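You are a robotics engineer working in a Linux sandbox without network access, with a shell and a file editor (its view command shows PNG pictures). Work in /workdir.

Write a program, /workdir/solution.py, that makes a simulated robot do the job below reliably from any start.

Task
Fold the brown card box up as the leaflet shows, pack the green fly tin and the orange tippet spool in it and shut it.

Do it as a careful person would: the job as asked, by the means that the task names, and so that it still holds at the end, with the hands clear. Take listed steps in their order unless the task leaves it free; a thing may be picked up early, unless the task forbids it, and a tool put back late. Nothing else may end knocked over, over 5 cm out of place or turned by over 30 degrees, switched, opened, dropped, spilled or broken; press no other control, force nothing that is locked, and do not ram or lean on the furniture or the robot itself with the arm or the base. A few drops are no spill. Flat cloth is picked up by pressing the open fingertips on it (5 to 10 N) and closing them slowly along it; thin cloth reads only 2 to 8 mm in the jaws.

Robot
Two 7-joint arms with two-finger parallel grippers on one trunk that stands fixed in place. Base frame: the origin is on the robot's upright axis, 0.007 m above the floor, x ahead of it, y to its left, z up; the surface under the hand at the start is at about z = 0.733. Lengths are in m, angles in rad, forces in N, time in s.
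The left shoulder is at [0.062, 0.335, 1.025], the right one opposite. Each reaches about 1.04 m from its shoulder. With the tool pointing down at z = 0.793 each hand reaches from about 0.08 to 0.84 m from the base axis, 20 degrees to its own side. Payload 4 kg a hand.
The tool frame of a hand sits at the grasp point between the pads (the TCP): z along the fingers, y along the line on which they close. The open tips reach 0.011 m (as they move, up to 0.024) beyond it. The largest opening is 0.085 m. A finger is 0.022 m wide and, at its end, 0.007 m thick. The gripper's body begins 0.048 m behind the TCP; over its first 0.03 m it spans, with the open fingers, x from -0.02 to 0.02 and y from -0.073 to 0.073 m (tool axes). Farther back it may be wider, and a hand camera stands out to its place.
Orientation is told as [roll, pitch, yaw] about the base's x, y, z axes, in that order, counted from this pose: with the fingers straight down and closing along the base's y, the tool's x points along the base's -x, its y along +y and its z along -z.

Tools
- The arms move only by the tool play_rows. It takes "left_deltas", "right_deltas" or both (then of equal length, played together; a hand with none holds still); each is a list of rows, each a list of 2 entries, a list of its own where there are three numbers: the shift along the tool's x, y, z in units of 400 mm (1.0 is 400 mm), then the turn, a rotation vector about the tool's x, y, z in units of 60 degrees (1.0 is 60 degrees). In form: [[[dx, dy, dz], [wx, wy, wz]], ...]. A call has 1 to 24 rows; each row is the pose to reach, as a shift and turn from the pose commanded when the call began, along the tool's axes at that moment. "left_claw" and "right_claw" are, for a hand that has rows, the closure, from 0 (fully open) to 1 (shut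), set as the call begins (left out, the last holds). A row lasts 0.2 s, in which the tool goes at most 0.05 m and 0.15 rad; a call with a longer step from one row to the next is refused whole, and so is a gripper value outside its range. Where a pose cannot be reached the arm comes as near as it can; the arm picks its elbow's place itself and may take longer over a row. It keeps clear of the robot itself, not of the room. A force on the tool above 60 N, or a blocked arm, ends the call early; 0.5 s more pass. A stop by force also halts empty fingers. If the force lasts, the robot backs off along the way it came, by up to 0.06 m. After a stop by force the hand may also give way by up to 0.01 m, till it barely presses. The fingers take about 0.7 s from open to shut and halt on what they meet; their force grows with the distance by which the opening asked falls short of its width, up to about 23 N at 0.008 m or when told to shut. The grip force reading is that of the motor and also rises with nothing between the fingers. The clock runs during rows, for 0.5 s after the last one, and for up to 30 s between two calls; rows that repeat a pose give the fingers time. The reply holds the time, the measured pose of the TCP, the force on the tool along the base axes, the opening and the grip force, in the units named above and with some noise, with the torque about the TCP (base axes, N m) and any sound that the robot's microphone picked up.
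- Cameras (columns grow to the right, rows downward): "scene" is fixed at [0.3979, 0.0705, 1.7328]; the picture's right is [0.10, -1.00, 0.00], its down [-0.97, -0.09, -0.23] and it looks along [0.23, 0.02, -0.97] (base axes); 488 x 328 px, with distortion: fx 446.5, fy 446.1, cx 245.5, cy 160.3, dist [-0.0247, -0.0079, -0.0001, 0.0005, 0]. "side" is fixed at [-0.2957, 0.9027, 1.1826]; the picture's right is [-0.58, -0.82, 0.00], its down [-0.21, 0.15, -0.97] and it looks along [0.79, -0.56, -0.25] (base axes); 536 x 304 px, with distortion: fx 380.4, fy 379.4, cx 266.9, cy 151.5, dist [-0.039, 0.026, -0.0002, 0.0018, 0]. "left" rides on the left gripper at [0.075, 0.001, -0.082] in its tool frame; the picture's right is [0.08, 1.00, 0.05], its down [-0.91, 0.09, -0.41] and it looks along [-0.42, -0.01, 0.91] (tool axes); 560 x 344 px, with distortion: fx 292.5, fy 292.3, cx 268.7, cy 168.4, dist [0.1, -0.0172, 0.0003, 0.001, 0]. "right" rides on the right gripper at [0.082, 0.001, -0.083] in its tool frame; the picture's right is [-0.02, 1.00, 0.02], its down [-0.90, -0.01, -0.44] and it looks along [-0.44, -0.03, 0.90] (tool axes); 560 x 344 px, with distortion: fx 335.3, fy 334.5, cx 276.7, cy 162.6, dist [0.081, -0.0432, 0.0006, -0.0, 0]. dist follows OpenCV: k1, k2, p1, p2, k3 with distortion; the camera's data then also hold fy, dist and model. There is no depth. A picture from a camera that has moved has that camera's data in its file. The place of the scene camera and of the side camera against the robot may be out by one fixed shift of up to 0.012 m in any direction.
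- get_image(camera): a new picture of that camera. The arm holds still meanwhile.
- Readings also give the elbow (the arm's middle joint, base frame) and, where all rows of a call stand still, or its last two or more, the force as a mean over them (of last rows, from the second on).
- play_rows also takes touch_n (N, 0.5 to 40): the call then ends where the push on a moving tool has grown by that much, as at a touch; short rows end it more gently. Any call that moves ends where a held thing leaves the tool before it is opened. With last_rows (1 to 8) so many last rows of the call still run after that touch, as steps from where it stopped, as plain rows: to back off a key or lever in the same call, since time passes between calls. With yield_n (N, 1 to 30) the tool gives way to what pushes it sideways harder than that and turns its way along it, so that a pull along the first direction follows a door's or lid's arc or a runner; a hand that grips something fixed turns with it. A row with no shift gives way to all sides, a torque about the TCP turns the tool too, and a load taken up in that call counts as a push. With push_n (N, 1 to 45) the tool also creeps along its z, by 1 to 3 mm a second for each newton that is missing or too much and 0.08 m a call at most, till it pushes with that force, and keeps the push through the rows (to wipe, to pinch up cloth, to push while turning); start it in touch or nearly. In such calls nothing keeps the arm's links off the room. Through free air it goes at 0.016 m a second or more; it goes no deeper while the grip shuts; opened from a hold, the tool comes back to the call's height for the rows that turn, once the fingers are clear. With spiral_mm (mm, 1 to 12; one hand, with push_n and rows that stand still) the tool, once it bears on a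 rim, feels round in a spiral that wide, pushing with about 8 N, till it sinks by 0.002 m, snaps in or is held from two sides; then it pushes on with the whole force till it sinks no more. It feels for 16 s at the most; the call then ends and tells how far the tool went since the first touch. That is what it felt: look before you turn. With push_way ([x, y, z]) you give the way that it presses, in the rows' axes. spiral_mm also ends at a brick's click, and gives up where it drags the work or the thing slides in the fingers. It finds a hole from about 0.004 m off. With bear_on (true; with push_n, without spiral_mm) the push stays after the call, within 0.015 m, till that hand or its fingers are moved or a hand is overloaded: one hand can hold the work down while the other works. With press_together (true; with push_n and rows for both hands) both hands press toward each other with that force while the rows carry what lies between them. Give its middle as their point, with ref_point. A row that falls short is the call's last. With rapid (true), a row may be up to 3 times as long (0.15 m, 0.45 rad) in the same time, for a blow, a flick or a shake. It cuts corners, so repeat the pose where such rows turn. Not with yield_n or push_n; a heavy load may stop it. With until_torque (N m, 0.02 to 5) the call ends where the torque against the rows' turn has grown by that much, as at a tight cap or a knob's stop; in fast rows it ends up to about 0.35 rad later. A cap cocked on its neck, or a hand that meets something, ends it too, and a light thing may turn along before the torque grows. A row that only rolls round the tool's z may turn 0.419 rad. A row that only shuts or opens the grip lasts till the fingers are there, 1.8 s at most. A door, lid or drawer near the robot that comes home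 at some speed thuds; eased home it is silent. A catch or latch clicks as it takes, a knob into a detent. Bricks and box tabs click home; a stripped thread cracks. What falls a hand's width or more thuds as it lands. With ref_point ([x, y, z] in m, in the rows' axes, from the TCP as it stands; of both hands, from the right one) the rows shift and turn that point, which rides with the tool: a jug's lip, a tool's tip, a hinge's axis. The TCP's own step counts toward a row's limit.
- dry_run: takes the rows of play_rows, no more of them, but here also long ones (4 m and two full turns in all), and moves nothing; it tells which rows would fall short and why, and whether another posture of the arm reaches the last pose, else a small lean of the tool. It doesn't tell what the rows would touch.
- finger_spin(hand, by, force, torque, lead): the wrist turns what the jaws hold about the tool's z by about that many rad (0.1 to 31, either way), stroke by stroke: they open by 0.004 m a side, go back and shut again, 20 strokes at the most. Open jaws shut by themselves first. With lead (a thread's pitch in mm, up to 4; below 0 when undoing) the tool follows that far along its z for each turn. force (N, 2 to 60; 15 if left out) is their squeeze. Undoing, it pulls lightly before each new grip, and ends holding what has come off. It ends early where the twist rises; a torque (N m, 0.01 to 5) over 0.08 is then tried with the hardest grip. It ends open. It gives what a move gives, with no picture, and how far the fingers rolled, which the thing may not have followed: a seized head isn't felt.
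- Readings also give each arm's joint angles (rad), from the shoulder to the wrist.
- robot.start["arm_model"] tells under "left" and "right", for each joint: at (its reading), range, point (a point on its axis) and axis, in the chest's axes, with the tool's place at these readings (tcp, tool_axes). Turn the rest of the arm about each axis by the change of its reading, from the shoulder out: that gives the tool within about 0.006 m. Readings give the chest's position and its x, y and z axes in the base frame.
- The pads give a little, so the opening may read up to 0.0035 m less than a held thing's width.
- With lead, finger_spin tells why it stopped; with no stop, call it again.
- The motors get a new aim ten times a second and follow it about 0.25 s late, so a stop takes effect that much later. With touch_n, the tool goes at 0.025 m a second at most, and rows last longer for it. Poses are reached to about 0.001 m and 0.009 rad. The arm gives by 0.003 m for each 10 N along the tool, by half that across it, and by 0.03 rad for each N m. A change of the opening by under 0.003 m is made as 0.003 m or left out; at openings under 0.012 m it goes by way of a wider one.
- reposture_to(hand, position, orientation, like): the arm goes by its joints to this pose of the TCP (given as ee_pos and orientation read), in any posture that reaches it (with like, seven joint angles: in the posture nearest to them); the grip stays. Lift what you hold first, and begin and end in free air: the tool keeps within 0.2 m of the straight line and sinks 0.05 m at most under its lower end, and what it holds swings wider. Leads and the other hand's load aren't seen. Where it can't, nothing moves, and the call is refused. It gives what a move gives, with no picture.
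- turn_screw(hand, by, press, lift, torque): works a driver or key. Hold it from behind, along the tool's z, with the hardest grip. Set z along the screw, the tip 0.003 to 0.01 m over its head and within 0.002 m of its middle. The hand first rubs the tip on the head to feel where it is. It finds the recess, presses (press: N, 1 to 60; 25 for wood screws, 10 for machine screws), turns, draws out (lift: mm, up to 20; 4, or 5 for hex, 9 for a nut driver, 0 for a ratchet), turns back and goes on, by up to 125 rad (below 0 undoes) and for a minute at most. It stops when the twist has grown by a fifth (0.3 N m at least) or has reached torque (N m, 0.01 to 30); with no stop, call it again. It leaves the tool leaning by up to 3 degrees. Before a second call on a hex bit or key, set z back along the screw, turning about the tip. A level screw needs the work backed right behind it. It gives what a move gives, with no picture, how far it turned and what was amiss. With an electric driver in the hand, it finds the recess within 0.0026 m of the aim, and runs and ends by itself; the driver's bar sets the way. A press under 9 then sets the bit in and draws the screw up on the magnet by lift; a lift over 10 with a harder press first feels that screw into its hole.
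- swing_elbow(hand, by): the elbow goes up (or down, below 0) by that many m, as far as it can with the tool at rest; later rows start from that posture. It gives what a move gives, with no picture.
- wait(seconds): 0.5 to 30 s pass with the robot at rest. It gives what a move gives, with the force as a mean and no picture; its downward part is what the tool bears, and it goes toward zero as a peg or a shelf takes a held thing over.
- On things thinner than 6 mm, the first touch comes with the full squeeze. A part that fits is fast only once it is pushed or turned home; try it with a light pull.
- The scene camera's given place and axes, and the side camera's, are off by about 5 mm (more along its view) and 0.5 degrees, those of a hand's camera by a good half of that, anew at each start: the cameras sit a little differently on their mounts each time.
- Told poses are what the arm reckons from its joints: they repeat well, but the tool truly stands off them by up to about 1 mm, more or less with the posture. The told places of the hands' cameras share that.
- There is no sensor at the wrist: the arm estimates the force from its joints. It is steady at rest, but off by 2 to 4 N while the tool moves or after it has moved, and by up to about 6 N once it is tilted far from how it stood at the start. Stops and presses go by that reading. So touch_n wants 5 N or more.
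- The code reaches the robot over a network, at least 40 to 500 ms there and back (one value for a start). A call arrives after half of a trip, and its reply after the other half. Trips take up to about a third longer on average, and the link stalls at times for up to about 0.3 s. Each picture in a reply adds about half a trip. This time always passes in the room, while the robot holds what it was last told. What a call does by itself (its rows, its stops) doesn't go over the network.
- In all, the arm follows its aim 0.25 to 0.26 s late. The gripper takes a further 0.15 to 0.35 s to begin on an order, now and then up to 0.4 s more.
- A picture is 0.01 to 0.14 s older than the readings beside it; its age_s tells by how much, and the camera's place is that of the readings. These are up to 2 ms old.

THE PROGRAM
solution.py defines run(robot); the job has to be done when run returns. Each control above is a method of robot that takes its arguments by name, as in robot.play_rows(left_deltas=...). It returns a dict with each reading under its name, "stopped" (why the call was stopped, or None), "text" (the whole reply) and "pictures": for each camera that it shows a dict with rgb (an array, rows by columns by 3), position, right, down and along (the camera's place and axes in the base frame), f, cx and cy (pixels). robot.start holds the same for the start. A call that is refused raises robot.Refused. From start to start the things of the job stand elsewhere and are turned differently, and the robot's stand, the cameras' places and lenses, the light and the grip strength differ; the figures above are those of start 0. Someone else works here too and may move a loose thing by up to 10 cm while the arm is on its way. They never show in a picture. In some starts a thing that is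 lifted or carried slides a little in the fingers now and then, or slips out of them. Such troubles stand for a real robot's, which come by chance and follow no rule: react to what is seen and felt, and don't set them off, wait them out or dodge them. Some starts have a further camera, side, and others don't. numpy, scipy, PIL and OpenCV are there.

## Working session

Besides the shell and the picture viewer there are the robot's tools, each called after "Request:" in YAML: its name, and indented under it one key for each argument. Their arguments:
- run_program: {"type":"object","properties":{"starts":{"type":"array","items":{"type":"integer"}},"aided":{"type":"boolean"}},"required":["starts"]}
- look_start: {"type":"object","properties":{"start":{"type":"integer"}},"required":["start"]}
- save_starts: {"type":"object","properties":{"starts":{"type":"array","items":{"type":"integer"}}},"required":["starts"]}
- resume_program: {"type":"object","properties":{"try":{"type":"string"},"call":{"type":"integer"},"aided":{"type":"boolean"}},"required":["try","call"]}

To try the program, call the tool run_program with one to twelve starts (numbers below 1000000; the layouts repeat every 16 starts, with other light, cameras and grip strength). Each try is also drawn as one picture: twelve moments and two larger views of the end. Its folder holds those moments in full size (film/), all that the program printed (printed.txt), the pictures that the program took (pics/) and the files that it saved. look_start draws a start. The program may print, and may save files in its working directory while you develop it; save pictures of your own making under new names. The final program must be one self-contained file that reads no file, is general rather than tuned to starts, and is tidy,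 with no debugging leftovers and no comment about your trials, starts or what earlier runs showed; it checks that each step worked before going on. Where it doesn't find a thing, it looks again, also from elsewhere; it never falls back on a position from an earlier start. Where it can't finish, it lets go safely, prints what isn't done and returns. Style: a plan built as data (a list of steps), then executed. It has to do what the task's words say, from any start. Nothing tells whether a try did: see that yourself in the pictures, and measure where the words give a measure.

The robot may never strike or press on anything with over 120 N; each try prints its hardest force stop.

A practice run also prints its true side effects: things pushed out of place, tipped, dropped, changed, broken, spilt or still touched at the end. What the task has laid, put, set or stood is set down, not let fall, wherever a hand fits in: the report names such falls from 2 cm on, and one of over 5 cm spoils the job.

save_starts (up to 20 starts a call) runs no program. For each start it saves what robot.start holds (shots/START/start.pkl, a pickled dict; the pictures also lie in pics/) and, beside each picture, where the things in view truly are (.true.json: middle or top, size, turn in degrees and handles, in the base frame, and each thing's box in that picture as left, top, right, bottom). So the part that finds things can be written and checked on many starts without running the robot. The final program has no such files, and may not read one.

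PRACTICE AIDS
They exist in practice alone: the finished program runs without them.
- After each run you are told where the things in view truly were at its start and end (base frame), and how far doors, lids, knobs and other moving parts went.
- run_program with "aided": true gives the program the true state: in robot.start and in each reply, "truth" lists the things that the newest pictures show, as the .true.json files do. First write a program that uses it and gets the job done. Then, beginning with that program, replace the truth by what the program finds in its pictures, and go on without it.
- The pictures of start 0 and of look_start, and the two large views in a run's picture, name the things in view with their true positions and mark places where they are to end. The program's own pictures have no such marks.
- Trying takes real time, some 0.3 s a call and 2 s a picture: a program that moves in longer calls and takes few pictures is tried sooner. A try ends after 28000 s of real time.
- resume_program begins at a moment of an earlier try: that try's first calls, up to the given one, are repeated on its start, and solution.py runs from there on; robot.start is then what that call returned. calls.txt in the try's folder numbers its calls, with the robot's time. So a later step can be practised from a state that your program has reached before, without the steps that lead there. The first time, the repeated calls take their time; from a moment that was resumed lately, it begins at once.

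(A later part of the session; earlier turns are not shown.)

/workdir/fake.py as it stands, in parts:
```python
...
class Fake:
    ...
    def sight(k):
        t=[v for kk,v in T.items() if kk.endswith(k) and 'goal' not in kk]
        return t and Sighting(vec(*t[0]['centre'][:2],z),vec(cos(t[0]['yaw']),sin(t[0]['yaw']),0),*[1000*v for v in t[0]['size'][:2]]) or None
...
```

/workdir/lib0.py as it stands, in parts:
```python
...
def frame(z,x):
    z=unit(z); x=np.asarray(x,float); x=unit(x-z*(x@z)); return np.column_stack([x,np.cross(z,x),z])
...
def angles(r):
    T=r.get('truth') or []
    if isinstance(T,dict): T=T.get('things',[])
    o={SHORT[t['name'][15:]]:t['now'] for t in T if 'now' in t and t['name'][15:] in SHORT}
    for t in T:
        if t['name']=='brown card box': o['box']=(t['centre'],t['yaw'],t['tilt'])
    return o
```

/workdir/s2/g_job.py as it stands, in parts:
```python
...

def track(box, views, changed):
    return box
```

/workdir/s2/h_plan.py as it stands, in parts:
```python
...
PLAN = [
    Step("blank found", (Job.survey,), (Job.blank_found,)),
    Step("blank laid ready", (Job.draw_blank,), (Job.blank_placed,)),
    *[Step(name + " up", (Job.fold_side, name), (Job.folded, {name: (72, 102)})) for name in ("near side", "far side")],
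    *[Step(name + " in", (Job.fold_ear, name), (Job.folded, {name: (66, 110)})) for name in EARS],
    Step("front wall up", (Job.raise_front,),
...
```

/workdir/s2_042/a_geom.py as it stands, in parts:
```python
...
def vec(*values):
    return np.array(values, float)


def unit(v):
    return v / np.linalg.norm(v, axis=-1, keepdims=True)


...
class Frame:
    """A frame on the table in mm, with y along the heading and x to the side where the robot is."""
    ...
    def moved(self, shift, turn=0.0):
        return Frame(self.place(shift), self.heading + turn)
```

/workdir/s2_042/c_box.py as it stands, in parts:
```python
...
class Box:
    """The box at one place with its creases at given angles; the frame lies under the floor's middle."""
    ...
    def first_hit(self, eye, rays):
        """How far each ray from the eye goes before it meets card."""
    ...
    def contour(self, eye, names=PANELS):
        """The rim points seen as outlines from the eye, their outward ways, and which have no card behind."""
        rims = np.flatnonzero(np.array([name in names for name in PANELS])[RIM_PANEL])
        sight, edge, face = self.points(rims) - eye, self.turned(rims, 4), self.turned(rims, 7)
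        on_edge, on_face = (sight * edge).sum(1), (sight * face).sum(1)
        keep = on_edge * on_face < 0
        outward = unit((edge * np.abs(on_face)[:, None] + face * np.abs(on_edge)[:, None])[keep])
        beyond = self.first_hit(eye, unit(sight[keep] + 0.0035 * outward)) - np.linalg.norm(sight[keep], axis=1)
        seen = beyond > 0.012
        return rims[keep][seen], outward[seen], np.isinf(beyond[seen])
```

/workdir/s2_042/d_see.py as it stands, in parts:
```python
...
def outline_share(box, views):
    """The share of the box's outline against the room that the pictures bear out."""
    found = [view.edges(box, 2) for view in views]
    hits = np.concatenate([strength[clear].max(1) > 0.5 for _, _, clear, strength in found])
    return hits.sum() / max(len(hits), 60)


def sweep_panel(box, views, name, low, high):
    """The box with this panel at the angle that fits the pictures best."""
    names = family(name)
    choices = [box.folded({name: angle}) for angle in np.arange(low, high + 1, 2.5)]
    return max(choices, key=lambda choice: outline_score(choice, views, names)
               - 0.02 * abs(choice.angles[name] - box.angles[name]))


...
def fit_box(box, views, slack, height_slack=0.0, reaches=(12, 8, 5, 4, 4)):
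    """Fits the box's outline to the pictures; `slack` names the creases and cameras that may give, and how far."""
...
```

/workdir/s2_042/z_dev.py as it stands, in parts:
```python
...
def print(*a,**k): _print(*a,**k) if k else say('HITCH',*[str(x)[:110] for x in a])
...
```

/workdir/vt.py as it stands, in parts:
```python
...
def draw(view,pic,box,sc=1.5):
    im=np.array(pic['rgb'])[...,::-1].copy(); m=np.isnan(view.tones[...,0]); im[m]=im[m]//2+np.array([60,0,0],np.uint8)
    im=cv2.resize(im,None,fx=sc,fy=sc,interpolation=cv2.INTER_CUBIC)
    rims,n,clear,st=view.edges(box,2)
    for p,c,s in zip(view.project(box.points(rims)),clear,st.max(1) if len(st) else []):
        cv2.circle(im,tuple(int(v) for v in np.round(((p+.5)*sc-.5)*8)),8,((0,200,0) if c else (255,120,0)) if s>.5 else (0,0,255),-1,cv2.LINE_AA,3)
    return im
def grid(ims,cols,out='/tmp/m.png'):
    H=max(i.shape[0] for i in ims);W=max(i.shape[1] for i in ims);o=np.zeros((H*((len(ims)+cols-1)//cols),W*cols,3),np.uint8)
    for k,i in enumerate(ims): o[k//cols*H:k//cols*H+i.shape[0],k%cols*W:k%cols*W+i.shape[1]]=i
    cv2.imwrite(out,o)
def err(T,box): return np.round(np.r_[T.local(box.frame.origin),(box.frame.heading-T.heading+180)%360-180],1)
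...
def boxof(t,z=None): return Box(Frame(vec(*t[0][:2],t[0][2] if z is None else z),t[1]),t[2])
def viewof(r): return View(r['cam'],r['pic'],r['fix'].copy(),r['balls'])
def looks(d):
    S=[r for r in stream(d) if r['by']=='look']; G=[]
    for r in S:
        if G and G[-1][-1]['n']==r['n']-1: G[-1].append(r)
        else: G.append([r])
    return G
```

View /tmp/m.png

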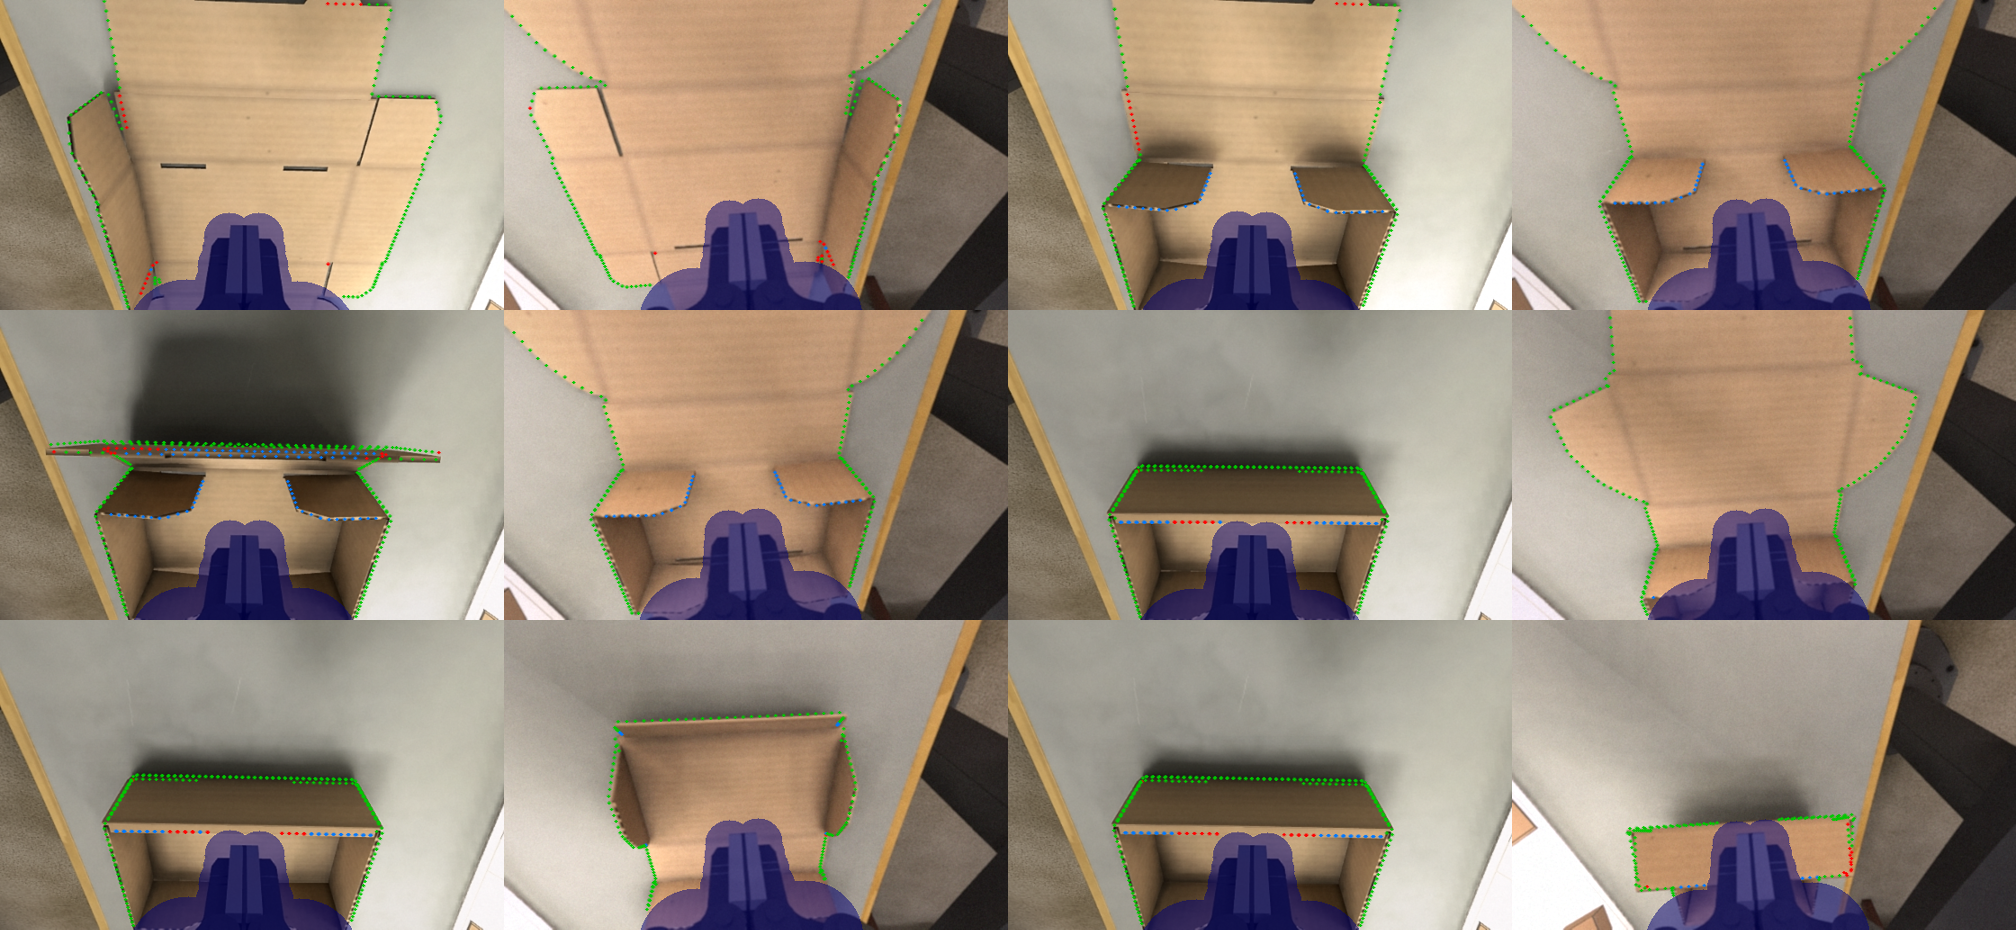

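```bash
cd /workdir && python3 - <<'E'
p='s2/c_box.py';s=open(p).read()
a=s.index("        beyond = self.first_hit")
s=s[:a]+'''        close, wide = (self.first_hit(eye, unit(sight[keep] + aside * outward)) for aside in (0.0008, 0.0035))
        seen = np.minimum(close, wide) > np.linalg.norm(sight[keep], axis=1) + 0.012
        return rims[keep][seen], outward[seen], np.isinf(np.minimum(close, wide)[seen])
'''
open(p,'w').write(s)
p='s2/g_job.py';s=open(p).read()
s=s[:s.index("\n\ndef track")]
open(p,'w').write(s)
open('s2/d_see.py','a').write('''

def track_box(box, views, changed):
    """Fits a box that stands about as expected; the changed panels may stand at any angle."""
    box = fit_box(box, views, {}, reaches=(30, 16, 8))
    for name in changed:
        box = sweep_panel(box, views, name, -5, 125)
    return fit_box(box, views, {name: 8 if name in changed else 3 for name, angle in box.angles.items()
                                if angle or name in changed}, reaches=(10, 6, 4, 4))
''')
E
cat > tt.py <<'E'
from vt import *
import multiprocessing as mp
src=open('s2/h_plan.py').read()
class J:
    def __getattr__(s,k): return k
Job=J(); exec(src); LIM={s.goal:(s.check[1] if len(s.check)>1 and isinstance(s.check[1],dict) else {}) for s in PLAN}; GO=[s.goal for s in PLAN]
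def sh(k): return ''.join(w[0] for w in k.split()).upper()+'i'*('wing' in k) if ' ' in k else k
def one(d):
    G=looks(d); rng=np.random.default_rng(1); ang={}; out=[]; E=[]; T0=time.process_time(); n=0
    for i,g in enumerate(G):
        r=g[-1]; T=boxof(r['true'],r['prior'][0][2]); V=[viewof(x) for x in g]
        for mode in MODES:
            k=GO.index(r['step'])+(mode=='n')
            if k>=len(GO): continue
            lim=LIM[GO[k]]; F=Frame(*r['prior'][:2])
            if mode=='p': F=T.frame.moved(vec(*rng.uniform(-12,12,2),0),rng.uniform(-5,5))
            b=track_box(Box(F,{**ang,**{k:np.mean(v) for k,v in lim.items()}}),V,lim); n+=1
            e=err(T.frame,b); bad={k:f'{v:.0f}/{T.angles[k]:.0f}' for k,v in b.angles.items() if abs(v-T.angles[k])>(4 if k in lim else 7)}; share=outline_share(b,V)
            if mode=='r': ang=b.angles; E.append(np.r_[e,share])
            if bad or np.abs(e[:2]).max()>1.7 or abs(e[3])>0.8 or share<.8: out.append(f"{i}{mode} {GO[k]} {e[[0,1,3]]} s{share:.2f} "+' '.join(sh(k)+'='+v for k,v in bad.items()))
    return f'{d} mean{np.mean(E,0)} sd{np.std(E,0)} {(time.process_time()-T0)/n:.1f}s\n  '+'\n  '.join(out)
MODES=sys.argv[1]
for s in mp.Pool(2).imap(one,sys.argv[2:]): print(s)
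E
OMP_NUM_THREADS=1 python3 tt.py prn 042_start10 042_start1 042_start15 042_start0
```

```text
042_start10 mean[ 1.42  0.1   0.   -0.04  0.83] sd[0.9  0.8  0.   0.2  0.06] 0.1s
  1p near side up [ 0.9 -0.7 -0.3] s0.92 NS=66/85 NFE=0/-8 NBE=0/-8
  1r near side up [ 0.9 -0.7 -0.3] s0.92 NS=66/85 NFE=0/-8 NBE=0/-8
  1n far side up [ 0.6 -0.7 -0.2] s0.93 NS=66/85 NFE=0/-8 NBE=0/-8
  2p far side up [ 0.5 -2.6 -0.1] s0.79 NS=66/85 NFE=0/-8 NBE=0/-8
  2r far side up [ 0.5 -2.5 -0.1] s0.79 NS=66/85 NFE=0/-8 NBE=0/-8
  2n far front ear in [ 0.5 -0.3 -0.1] s0.84 NS=66/85 NFE=0/-8 NBE=0/-8
  3p far front ear in [ 0.5  0.2 -0.2] s0.84 NS=64/85 NFE=0/-8 NBE=0/-8
  3r far front ear in [ 0.6  0.2 -0.2] s0.84 NS=64/85 NFE=0/-8 NBE=0/-8
  3n near front ear in [ 0.5  0.3 -0.2] s0.84 NS=63/85 NFE=2/-8 NBE=0/-8
  4p near front ear in [1.  0.5 0. ] s0.83 NS=61/83 NFE=77/90 NBE=0/-8
  4r near front ear in [1.  0.5 0. ] s0.83 NS=61/83 NFE=77/90 NBE=0/-8
  4n far back ear in [ 0.9 -0.3  0.1] s0.84 NS=60/83 NFE=77/90 NBE=0/-8
  5p far back ear in [0.3 0.  0.1] s0.84 NS=60/83 NFE=77/90 NBE=0/-8
  5r far back ear in [0.3 0.  0.1] s0.84 NS=60/83 NFE=77/90 NBE=0/-8
  5n near back ear in [ 0.3 -0.   0.1] s0.84 NS=60/83 NFE=77/90 NBE=-1/-8
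  6p near back ear in [ 0.5 -0.3  0. ] s0.82 NS=60/84 NFE=76/90 NBE=-4/89
  6r near back ear in [ 0.5 -0.3  0. ] s0.82 NS=60/84 NFE=76/90 NBE=-4/89
  6n front wall up [ 1.3 -0.   0.3] s0.61 FW=12/0 WT=5/-0 IW=102/0 NS=61/84 NFE=76/90 NBE=-4/89
  7p front wall up [1.6 0.3 0.3] s0.90 WT=19/6 IW=1/13 NS=57/84 NFE=76/90 NBE=-5/89
  7r front wall up [1.6 0.3 0.3] s0.90 WT=19/6 IW=1/13 NS=57/84 NFE=76/90 NBE=-5/89
  7n inner wall locked [1.6 0.2 0.3] s0.86 WT=115/6 IW=89/13 NS=57/84 NFE=75/90 NBE=-6/89
  8p inner wall locked [2.3 0.5 0.2] s0.90 FW=81/90 WT=83/90 IW=107/89 NS=50/89 NFE=75/90 NBE=-7/89
  8r inner wall locked [2.3 0.5 0.2] s0.90 FW=81/90 WT=83/90 IW=107/89 NS=50/89 NFE=75/90 NBE=-7/89
  8n far wing up [ 1.9  0.5 -0. ] s0.90 FW=81/90 WT=83/90 IW=107/89 NS=48/89 NFE=75/90 NBE=-7/89
  9p far wing up [ 3.5 -0.   0.4] s0.90 FW=81/90 WT=83/90 IW=107/89 NS=48/89 NFE=75/90 NBE=-7/89
  9r far wing up [ 3.5 -0.   0.4] s0.90 FW=81/90 WT=83/90 IW=107/89 NS=48/89 NFE=75/90 NBE=-7/89
  9n near wing up [ 3.3 -0.   0.4] s0.90 FW=81/90 WT=83/90 IW=107/89 NS=47/89 NFE=75/90 NBE=-7/89
  10p near wing up [ 1.2 -0.1  0.1] s0.82 FW=81/90 WT=83/90 IW=106/90 NS=48/89 NFE=75/90 NBE=-7/89
  10r near wing up [ 1.2 -0.1  0.1] s0.82 FW=81/90 WT=83/90 IW=106/90 NS=48/89 NFE=75/90 NBE=-7/89
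  10n flap up [0.8 0.3 0.1] s0.81 FW=81/90 IW=107/90 NS=48/89 NFE=74/90 NBE=-7/89
  11p flap up [ 1.1  0.8 -0.1] s0.80 FW=81/90 IW=107/90 NS=47/89 NFE=75/90 NBE=-7/89
  11r flap up [ 1.1  0.8 -0.1] s0.80 FW=81/90 IW=107/90 NS=47/89 NFE=75/90 NBE=-7/89
  11n back wall up [ 1.   0.9 -0.1] s0.80 FW=81/90 IW=106/90 NS=47/89 NFE=74/90 NBE=-7/89
  12p back wall up [ 1.2  0.8 -0.1] s0.75 FW=81/90 IW=107/90 lid=-4/1 NS=48/89 NFE=74/90 NBE=-7/89
  12r back wall up [ 1.3  0.8 -0.1] s0.75 FW=81/90 IW=107/90 BW=48/44 lid=-5/1 NS=48/89 NFE=74/90 NBE=-7/89
  12n tin packed [ 1.5  0.8 -0.1] s0.74 FW=81/90 IW=106/90 NS=48/89 NFE=74/90 NBE=-6/89
  13p tin packed [ 1.5  0.9 -0.1] s0.75 FW=81/90 IW=106/90 NS=48/89 NFE=74/90 NBE=-7/89
  13r tin packed [ 1.5  0.9 -0.1] s0.75 FW=81/90 IW=106/90 NS=48/89 NFE=74/90 NBE=-7/89
  13n tin moved up [ 1.5  0.9 -0.1] s0.75 FW=81/90 IW=106/90 NS=48/89 NFE=74/90 NBE=-7/89
  14p tin moved up [ 1.4  0.8 -0.2] s0.75 FW=81/90 IW=106/90 NS=48/89 NFE=74/90 NBE=-7/89
  14r tin moved up [ 1.4  0.8 -0.2] s0.75 FW=81/90 IW=106/90 NS=48/89 NFE=74/90 NBE=-7/89
  14n spool packed [ 1.4  0.8 -0.2] s0.75 FW=81/90 IW=106/90 NS=48/89 NFE=74/90 NBE=-7/89
  15p spool packed [ 1.6  0.8 -0.3] s0.75 FW=81/90 IW=106/90 NS=48/89 NFE=74/90 NBE=-7/89
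  15r spool packed [ 1.7  0.8 -0.3] s0.75 FW=81/90 IW=106/90 NS=48/89 NFE=74/90 NBE=-7/89
  15n lid shut [ 1.6  0.8 -0.3] s0.57 FW=81/90 IW=106/90 BW=83/44 lid=91/1 flap=124/56 NS=47/89 NFE=74/90 NBE=-8/89
  16p lid shut [ 3.7 -0.3 -0.1] s0.79 FW=81/90 IW=106/90 BW=80/88 lid=97/92 flap=124/88 NS=47/89 NFE=74/90 NBE=-7/90
  16r lid shut [ 3.5 -0.3 -0.1] s0.78 FW=81/90 IW=106/90 BW=80/88 lid=97/92 flap=124/88 NS=47/89 NFE=74/90 NBE=-7/90
042_start1 mean[ 0.25 -0.59  0.    0.21  0.8 ] sd[1.7  0.72 0.   0.29 0.05] 0.1s
  1p near side up [ 0.8 -1.1  0.2] s0.87 NS=9/85 NFE=0/-9 NBE=0/-9
  1r near side up [ 0.8 -1.1  0.2] s0.87 NS=9/85 NFE=0/-9 NBE=0/-9
  1n far side up [ -9.3 -10.4  -4.5] s0.41 FS=86/0 NS=16/85 NFE=0/-9 NBE=0/-9
  2p far side up [ 0.9 -2.3  0.2] s0.77 FFE=0/-8 FBE=0/-8 NS=10/85 NFE=0/-9 NBE=0/-9
  2r far side up [ 0.9 -2.1  0.2] s0.77 FFE=0/-8 FBE=0/-8 NS=10/85 NFE=0/-9 NBE=0/-9
  2n far front ear in [ 1.  -0.9  0.2] s0.80 FBE=0/-8 NS=10/85 NFE=0/-9 NBE=0/-9
  3p far front ear in [ 0.9 -1.6  0.1] s0.82 FBE=0/-8 NS=12/85 NFE=0/-9 NBE=0/-9
  3r far front ear in [ 0.9 -1.6  0.1] s0.82 FBE=0/-8 NS=12/85 NFE=0/-9 NBE=0/-9
  3n near front ear in [ 0.9 -1.7  0.1] s0.83 FBE=0/-8 NS=12/85 NFE=11/-9 NBE=0/-9
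  4p far front ear in [ 0.8 -1.2  0.3] s0.79 FBE=0/-8 NS=15/85 NFE=0/-9 NBE=0/-9
  4r far front ear in [ 0.8 -1.2  0.3] s0.79 FBE=0/-8 NS=15/85 NFE=0/-9 NBE=0/-9
  4n near front ear in [ 0.6 -1.1  0.4] s0.81 FBE=0/-8 NS=16/85 NFE=13/-9 NBE=0/-9
  5p near front ear in [ 1.6 -1.3  0.2] s0.77 FBE=0/-8 NS=24/81 NFE=31/91 NBE=0/-9
  5r near front ear in [ 1.6 -1.3  0.2] s0.77 FBE=0/-8 NS=24/81 NFE=31/91 NBE=0/-9
  5n far back ear in [ 1.2 -1.3  0.1] s0.84 NS=27/81 NFE=31/91 NBE=0/-9
  6p far back ear in [ 1.3 -0.8 -0.1] s0.83 FBE=84/89 NS=28/81 NFE=31/91 NBE=0/-9
  6r far back ear in [ 1.3 -0.8 -0. ] s0.83 FBE=84/89 NS=28/81 NFE=31/91 NBE=0/-9
  6n near back ear in [ 1.3 -0.7 -0. ] s0.87 NS=28/81 NFE=31/91 NBE=32/-9
  7p near back ear in [ 1.4 -1.1  0.2] s0.86 NS=30/84 NFE=31/91 NBE=49/89
  7r near back ear in [ 1.4 -1.1  0.2] s0.86 NS=30/84 NFE=31/91 NBE=49/89
  7n front wall up [ 1.2 -1.1  0.3] s0.86 NS=31/84 NFE=32/91 NBE=48/89
  8p front wall up [ 3.1 -1.2 -0.2] s0.90 WT=16/3 IW=4/17 NS=31/84 NFE=32/91 NBE=50/89
  8r front wall up [ 3.1 -1.2 -0.2] s0.90 WT=16/3 IW=4/17 NS=31/84 NFE=32/91 NBE=50/89
  8n inner wall locked [ 3.1 -1.2 -0.3] s0.88 WT=114/3 IW=89/17 NS=32/84 NFE=32/91 NBE=52/89
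  9p inner wall locked [ 2.8  0.2 -0.4] s0.76 WT=99/90 NS=30/90 NFE=32/90 NBE=50/88
  9r inner wall locked [ 3.9  0.2 -0.7] s0.78 WT=99/90 NS=31/90 NFE=31/90 NBE=49/88
  9n far wing up [0.7 0.1 0.1] s0.69 WT=99/90 NS=32/90 NFE=31/90 NBE=48/88
  10p far wing up [-0.4  0.   0.3] s0.78 WT=99/90 NS=31/90 NFE=31/90 NBE=49/88
  10r far wing up [-0.4  0.   0.3] s0.78 WT=99/90 NS=31/90 NFE=31/90 NBE=49/88
  10n near wing up [-0.6  0.   0.4] s0.78 WT=99/90 NS=31/90 NFE=31/90 NBE=49/88
  11p near wing up [-1.  -0.3  0.4] s0.79 WT=99/90 NS=31/90 NFE=31/90 NBE=49/88
  11r near wing up [-1.  -0.3  0.4] s0.79 WT=99/90 NS=31/90 NFE=31/90 NBE=49/88
  11n flap up [-1.  -0.1  0.4] s0.79 WT=98/90 NS=31/90 NFE=31/90 NBE=49/88
  12p flap up [-1.2  0.1  0.4] s0.76 WT=98/90 NS=31/90 NFE=31/90 NBE=49/88
  12r flap up [-1.2  0.1  0.4] s0.76 WT=98/90 NS=31/90 NFE=31/90 NBE=49/88
  12n back wall up [-1.   0.2  0.4] s0.76 WT=98/90 NS=31/90 NFE=31/90 NBE=49/88
  13p back wall up [-1.6 -0.   0.5] s0.78 WT=98/90 NS=31/90 NFE=31/90 NBE=49/89
  13r back wall up [-1.6 -0.   0.5] s0.78 WT=98/90 NS=31/90 NFE=31/90 NBE=49/89
  13n tin packed [-1.8 -0.   0.5] s0.78 WT=98/90 NS=31/90 NFE=31/90 NBE=49/89
  14p tin packed [-1.9  0.   0.5] s0.78 WT=98/90 NS=31/90 NFE=31/90 NBE=49/89
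  14r tin packed [-1.9  0.   0.5] s0.78 WT=98/90 NS=31/90 NFE=31/90 NBE=49/89
  14n tin moved up [-2.   0.   0.5] s0.78 WT=98/90 NS=31/90 NFE=31/90 NBE=49/89
  15p tin moved up [-2.1  0.4  0.5] s0.78 WT=98/90 NS=31/90 NFE=31/90 NBE=49/89
  15r tin moved up [-2.1  0.4  0.5] s0.78 WT=98/90 NS=31/90 NFE=31/90 NBE=49/89
  15n spool packed [-2.1  0.4  0.5] s0.78 WT=97/90 FWi=100/92 NS=31/90 NFE=31/90 NBE=49/89
  16p spool packed [-2.1  0.4  0.5] s0.78 WT=97/90 FWi=100/92 NS=31/90 NFE=31/90 NBE=49/89
  16r spool packed [-2.1  0.4  0.5] s0.78 WT=97/90 FWi=100/92 NS=31/90 NFE=31/90 NBE=49/89
  16n lid shut [-2.8  0.4  0.3] s0.58 WT=97/90 BW=111/44 lid=100/1 flap=90/56 FWi=100/92 NS=31/90 NFE=31/90 NBE=49/89
  17p lid shut [-0.8 -0.3  0.2] s0.73 WT=97/90 flap=59/88 FWi=100/91 NS=31/90 NFE=31/90 NBE=49/90
  17r lid shut [-0.8 -0.3  0.2] s0.73 WT=97/90 flap=59/88 FWi=100/91 NS=31/90 NFE=31/90 NBE=49/90
042_start15 mean[-0.61 -6.17  0.   -0.23  0.81] sd[0.96 9.47 0.   0.23 0.16] 0.1s
  3p far side up [ 0.  -0.9 -0.2] s0.78 FFE=0/-11 FBE=0/-11
  3r far side up [ 0.  -0.9 -0.2] s0.78 FFE=0/-11 FBE=0/-11
  3n far front ear in [-0.1 -1.  -0.2] s0.80 FFE=122/-11 FBE=0/-11
  4p far front ear in [ 0.2 -1.1  0. ] s0.85 FBE=0/-11
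  4r far front ear in [ 0.2 -1.1  0. ] s0.85 FBE=0/-11
  4n near front ear in [ 0.2 -0.9  0. ] s0.84 FBE=0/-11
  5p near front ear in [ 0.2 -0.5 -0.2] s0.85 FBE=0/-11
  5r near front ear in [ 0.2 -0.5 -0.2] s0.85 FBE=0/-11
  7n front wall up [-0.4 -0.6 -0.1] s0.95 WT=-8/0
  8n inner wall locked [-1.  -0.6 -0.6] s0.96 WT=117/5 IW=90/14
  9p inner wall locked [ -2.4 -23.6  -0.6] s0.57 FW=66/41 WT=98/29 IW=90/69
  9r inner wall locked [ -2.4 -23.6  -0.6] s0.57 FW=66/41 WT=98/29 IW=90/69
  9n far wing up [ -2.6 -23.5  -0.6] s0.57 FW=65/41 WT=98/29 IW=90/69 FWi=110/0
  10p inner wall locked [ -2.1 -22.2  -0.6] s0.59 FW=65/42 WT=97/28 IW=90/65
  10r inner wall locked [ -2.2 -22.2  -0.6] s0.59 FW=65/42 WT=98/28 IW=90/65
  10n far wing up [ -2.3 -22.1  -0.6] s0.59 FW=65/42 WT=98/28 IW=90/65 FWi=110/0
  11p inner wall locked [-1.8 -0.7 -0.4] s0.79 WT=80/28 IW=112/65
  11r inner wall locked [ -2.  -21.9  -0.4] s0.50 FW=64/43 WT=-6/28 IW=55/65
  11n far wing up [ -2.  -21.9  -0.3] s0.51 FW=64/43 WT=-7/28 IW=55/65 FWi=110/0
042_start0 mean[1.12 0.34 0.   0.02 0.87] sd[0.21 0.33 0.   0.07 0.01] 0.1s
  
```

```bash
cd /workdir && python3 - <<'E'
from vt import *
ims=[]
for d,k in (('042_start1',1),('042_start1',7),('042_start15',9)):
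    G=looks(d)
    for r in G[k]: ims.append(draw(viewof(r),r['pic'],boxof(G[k][-1]['true'],r['prior'][0][2]),1.3))
grid(ims,2)
E
```

```text
(no output)
```

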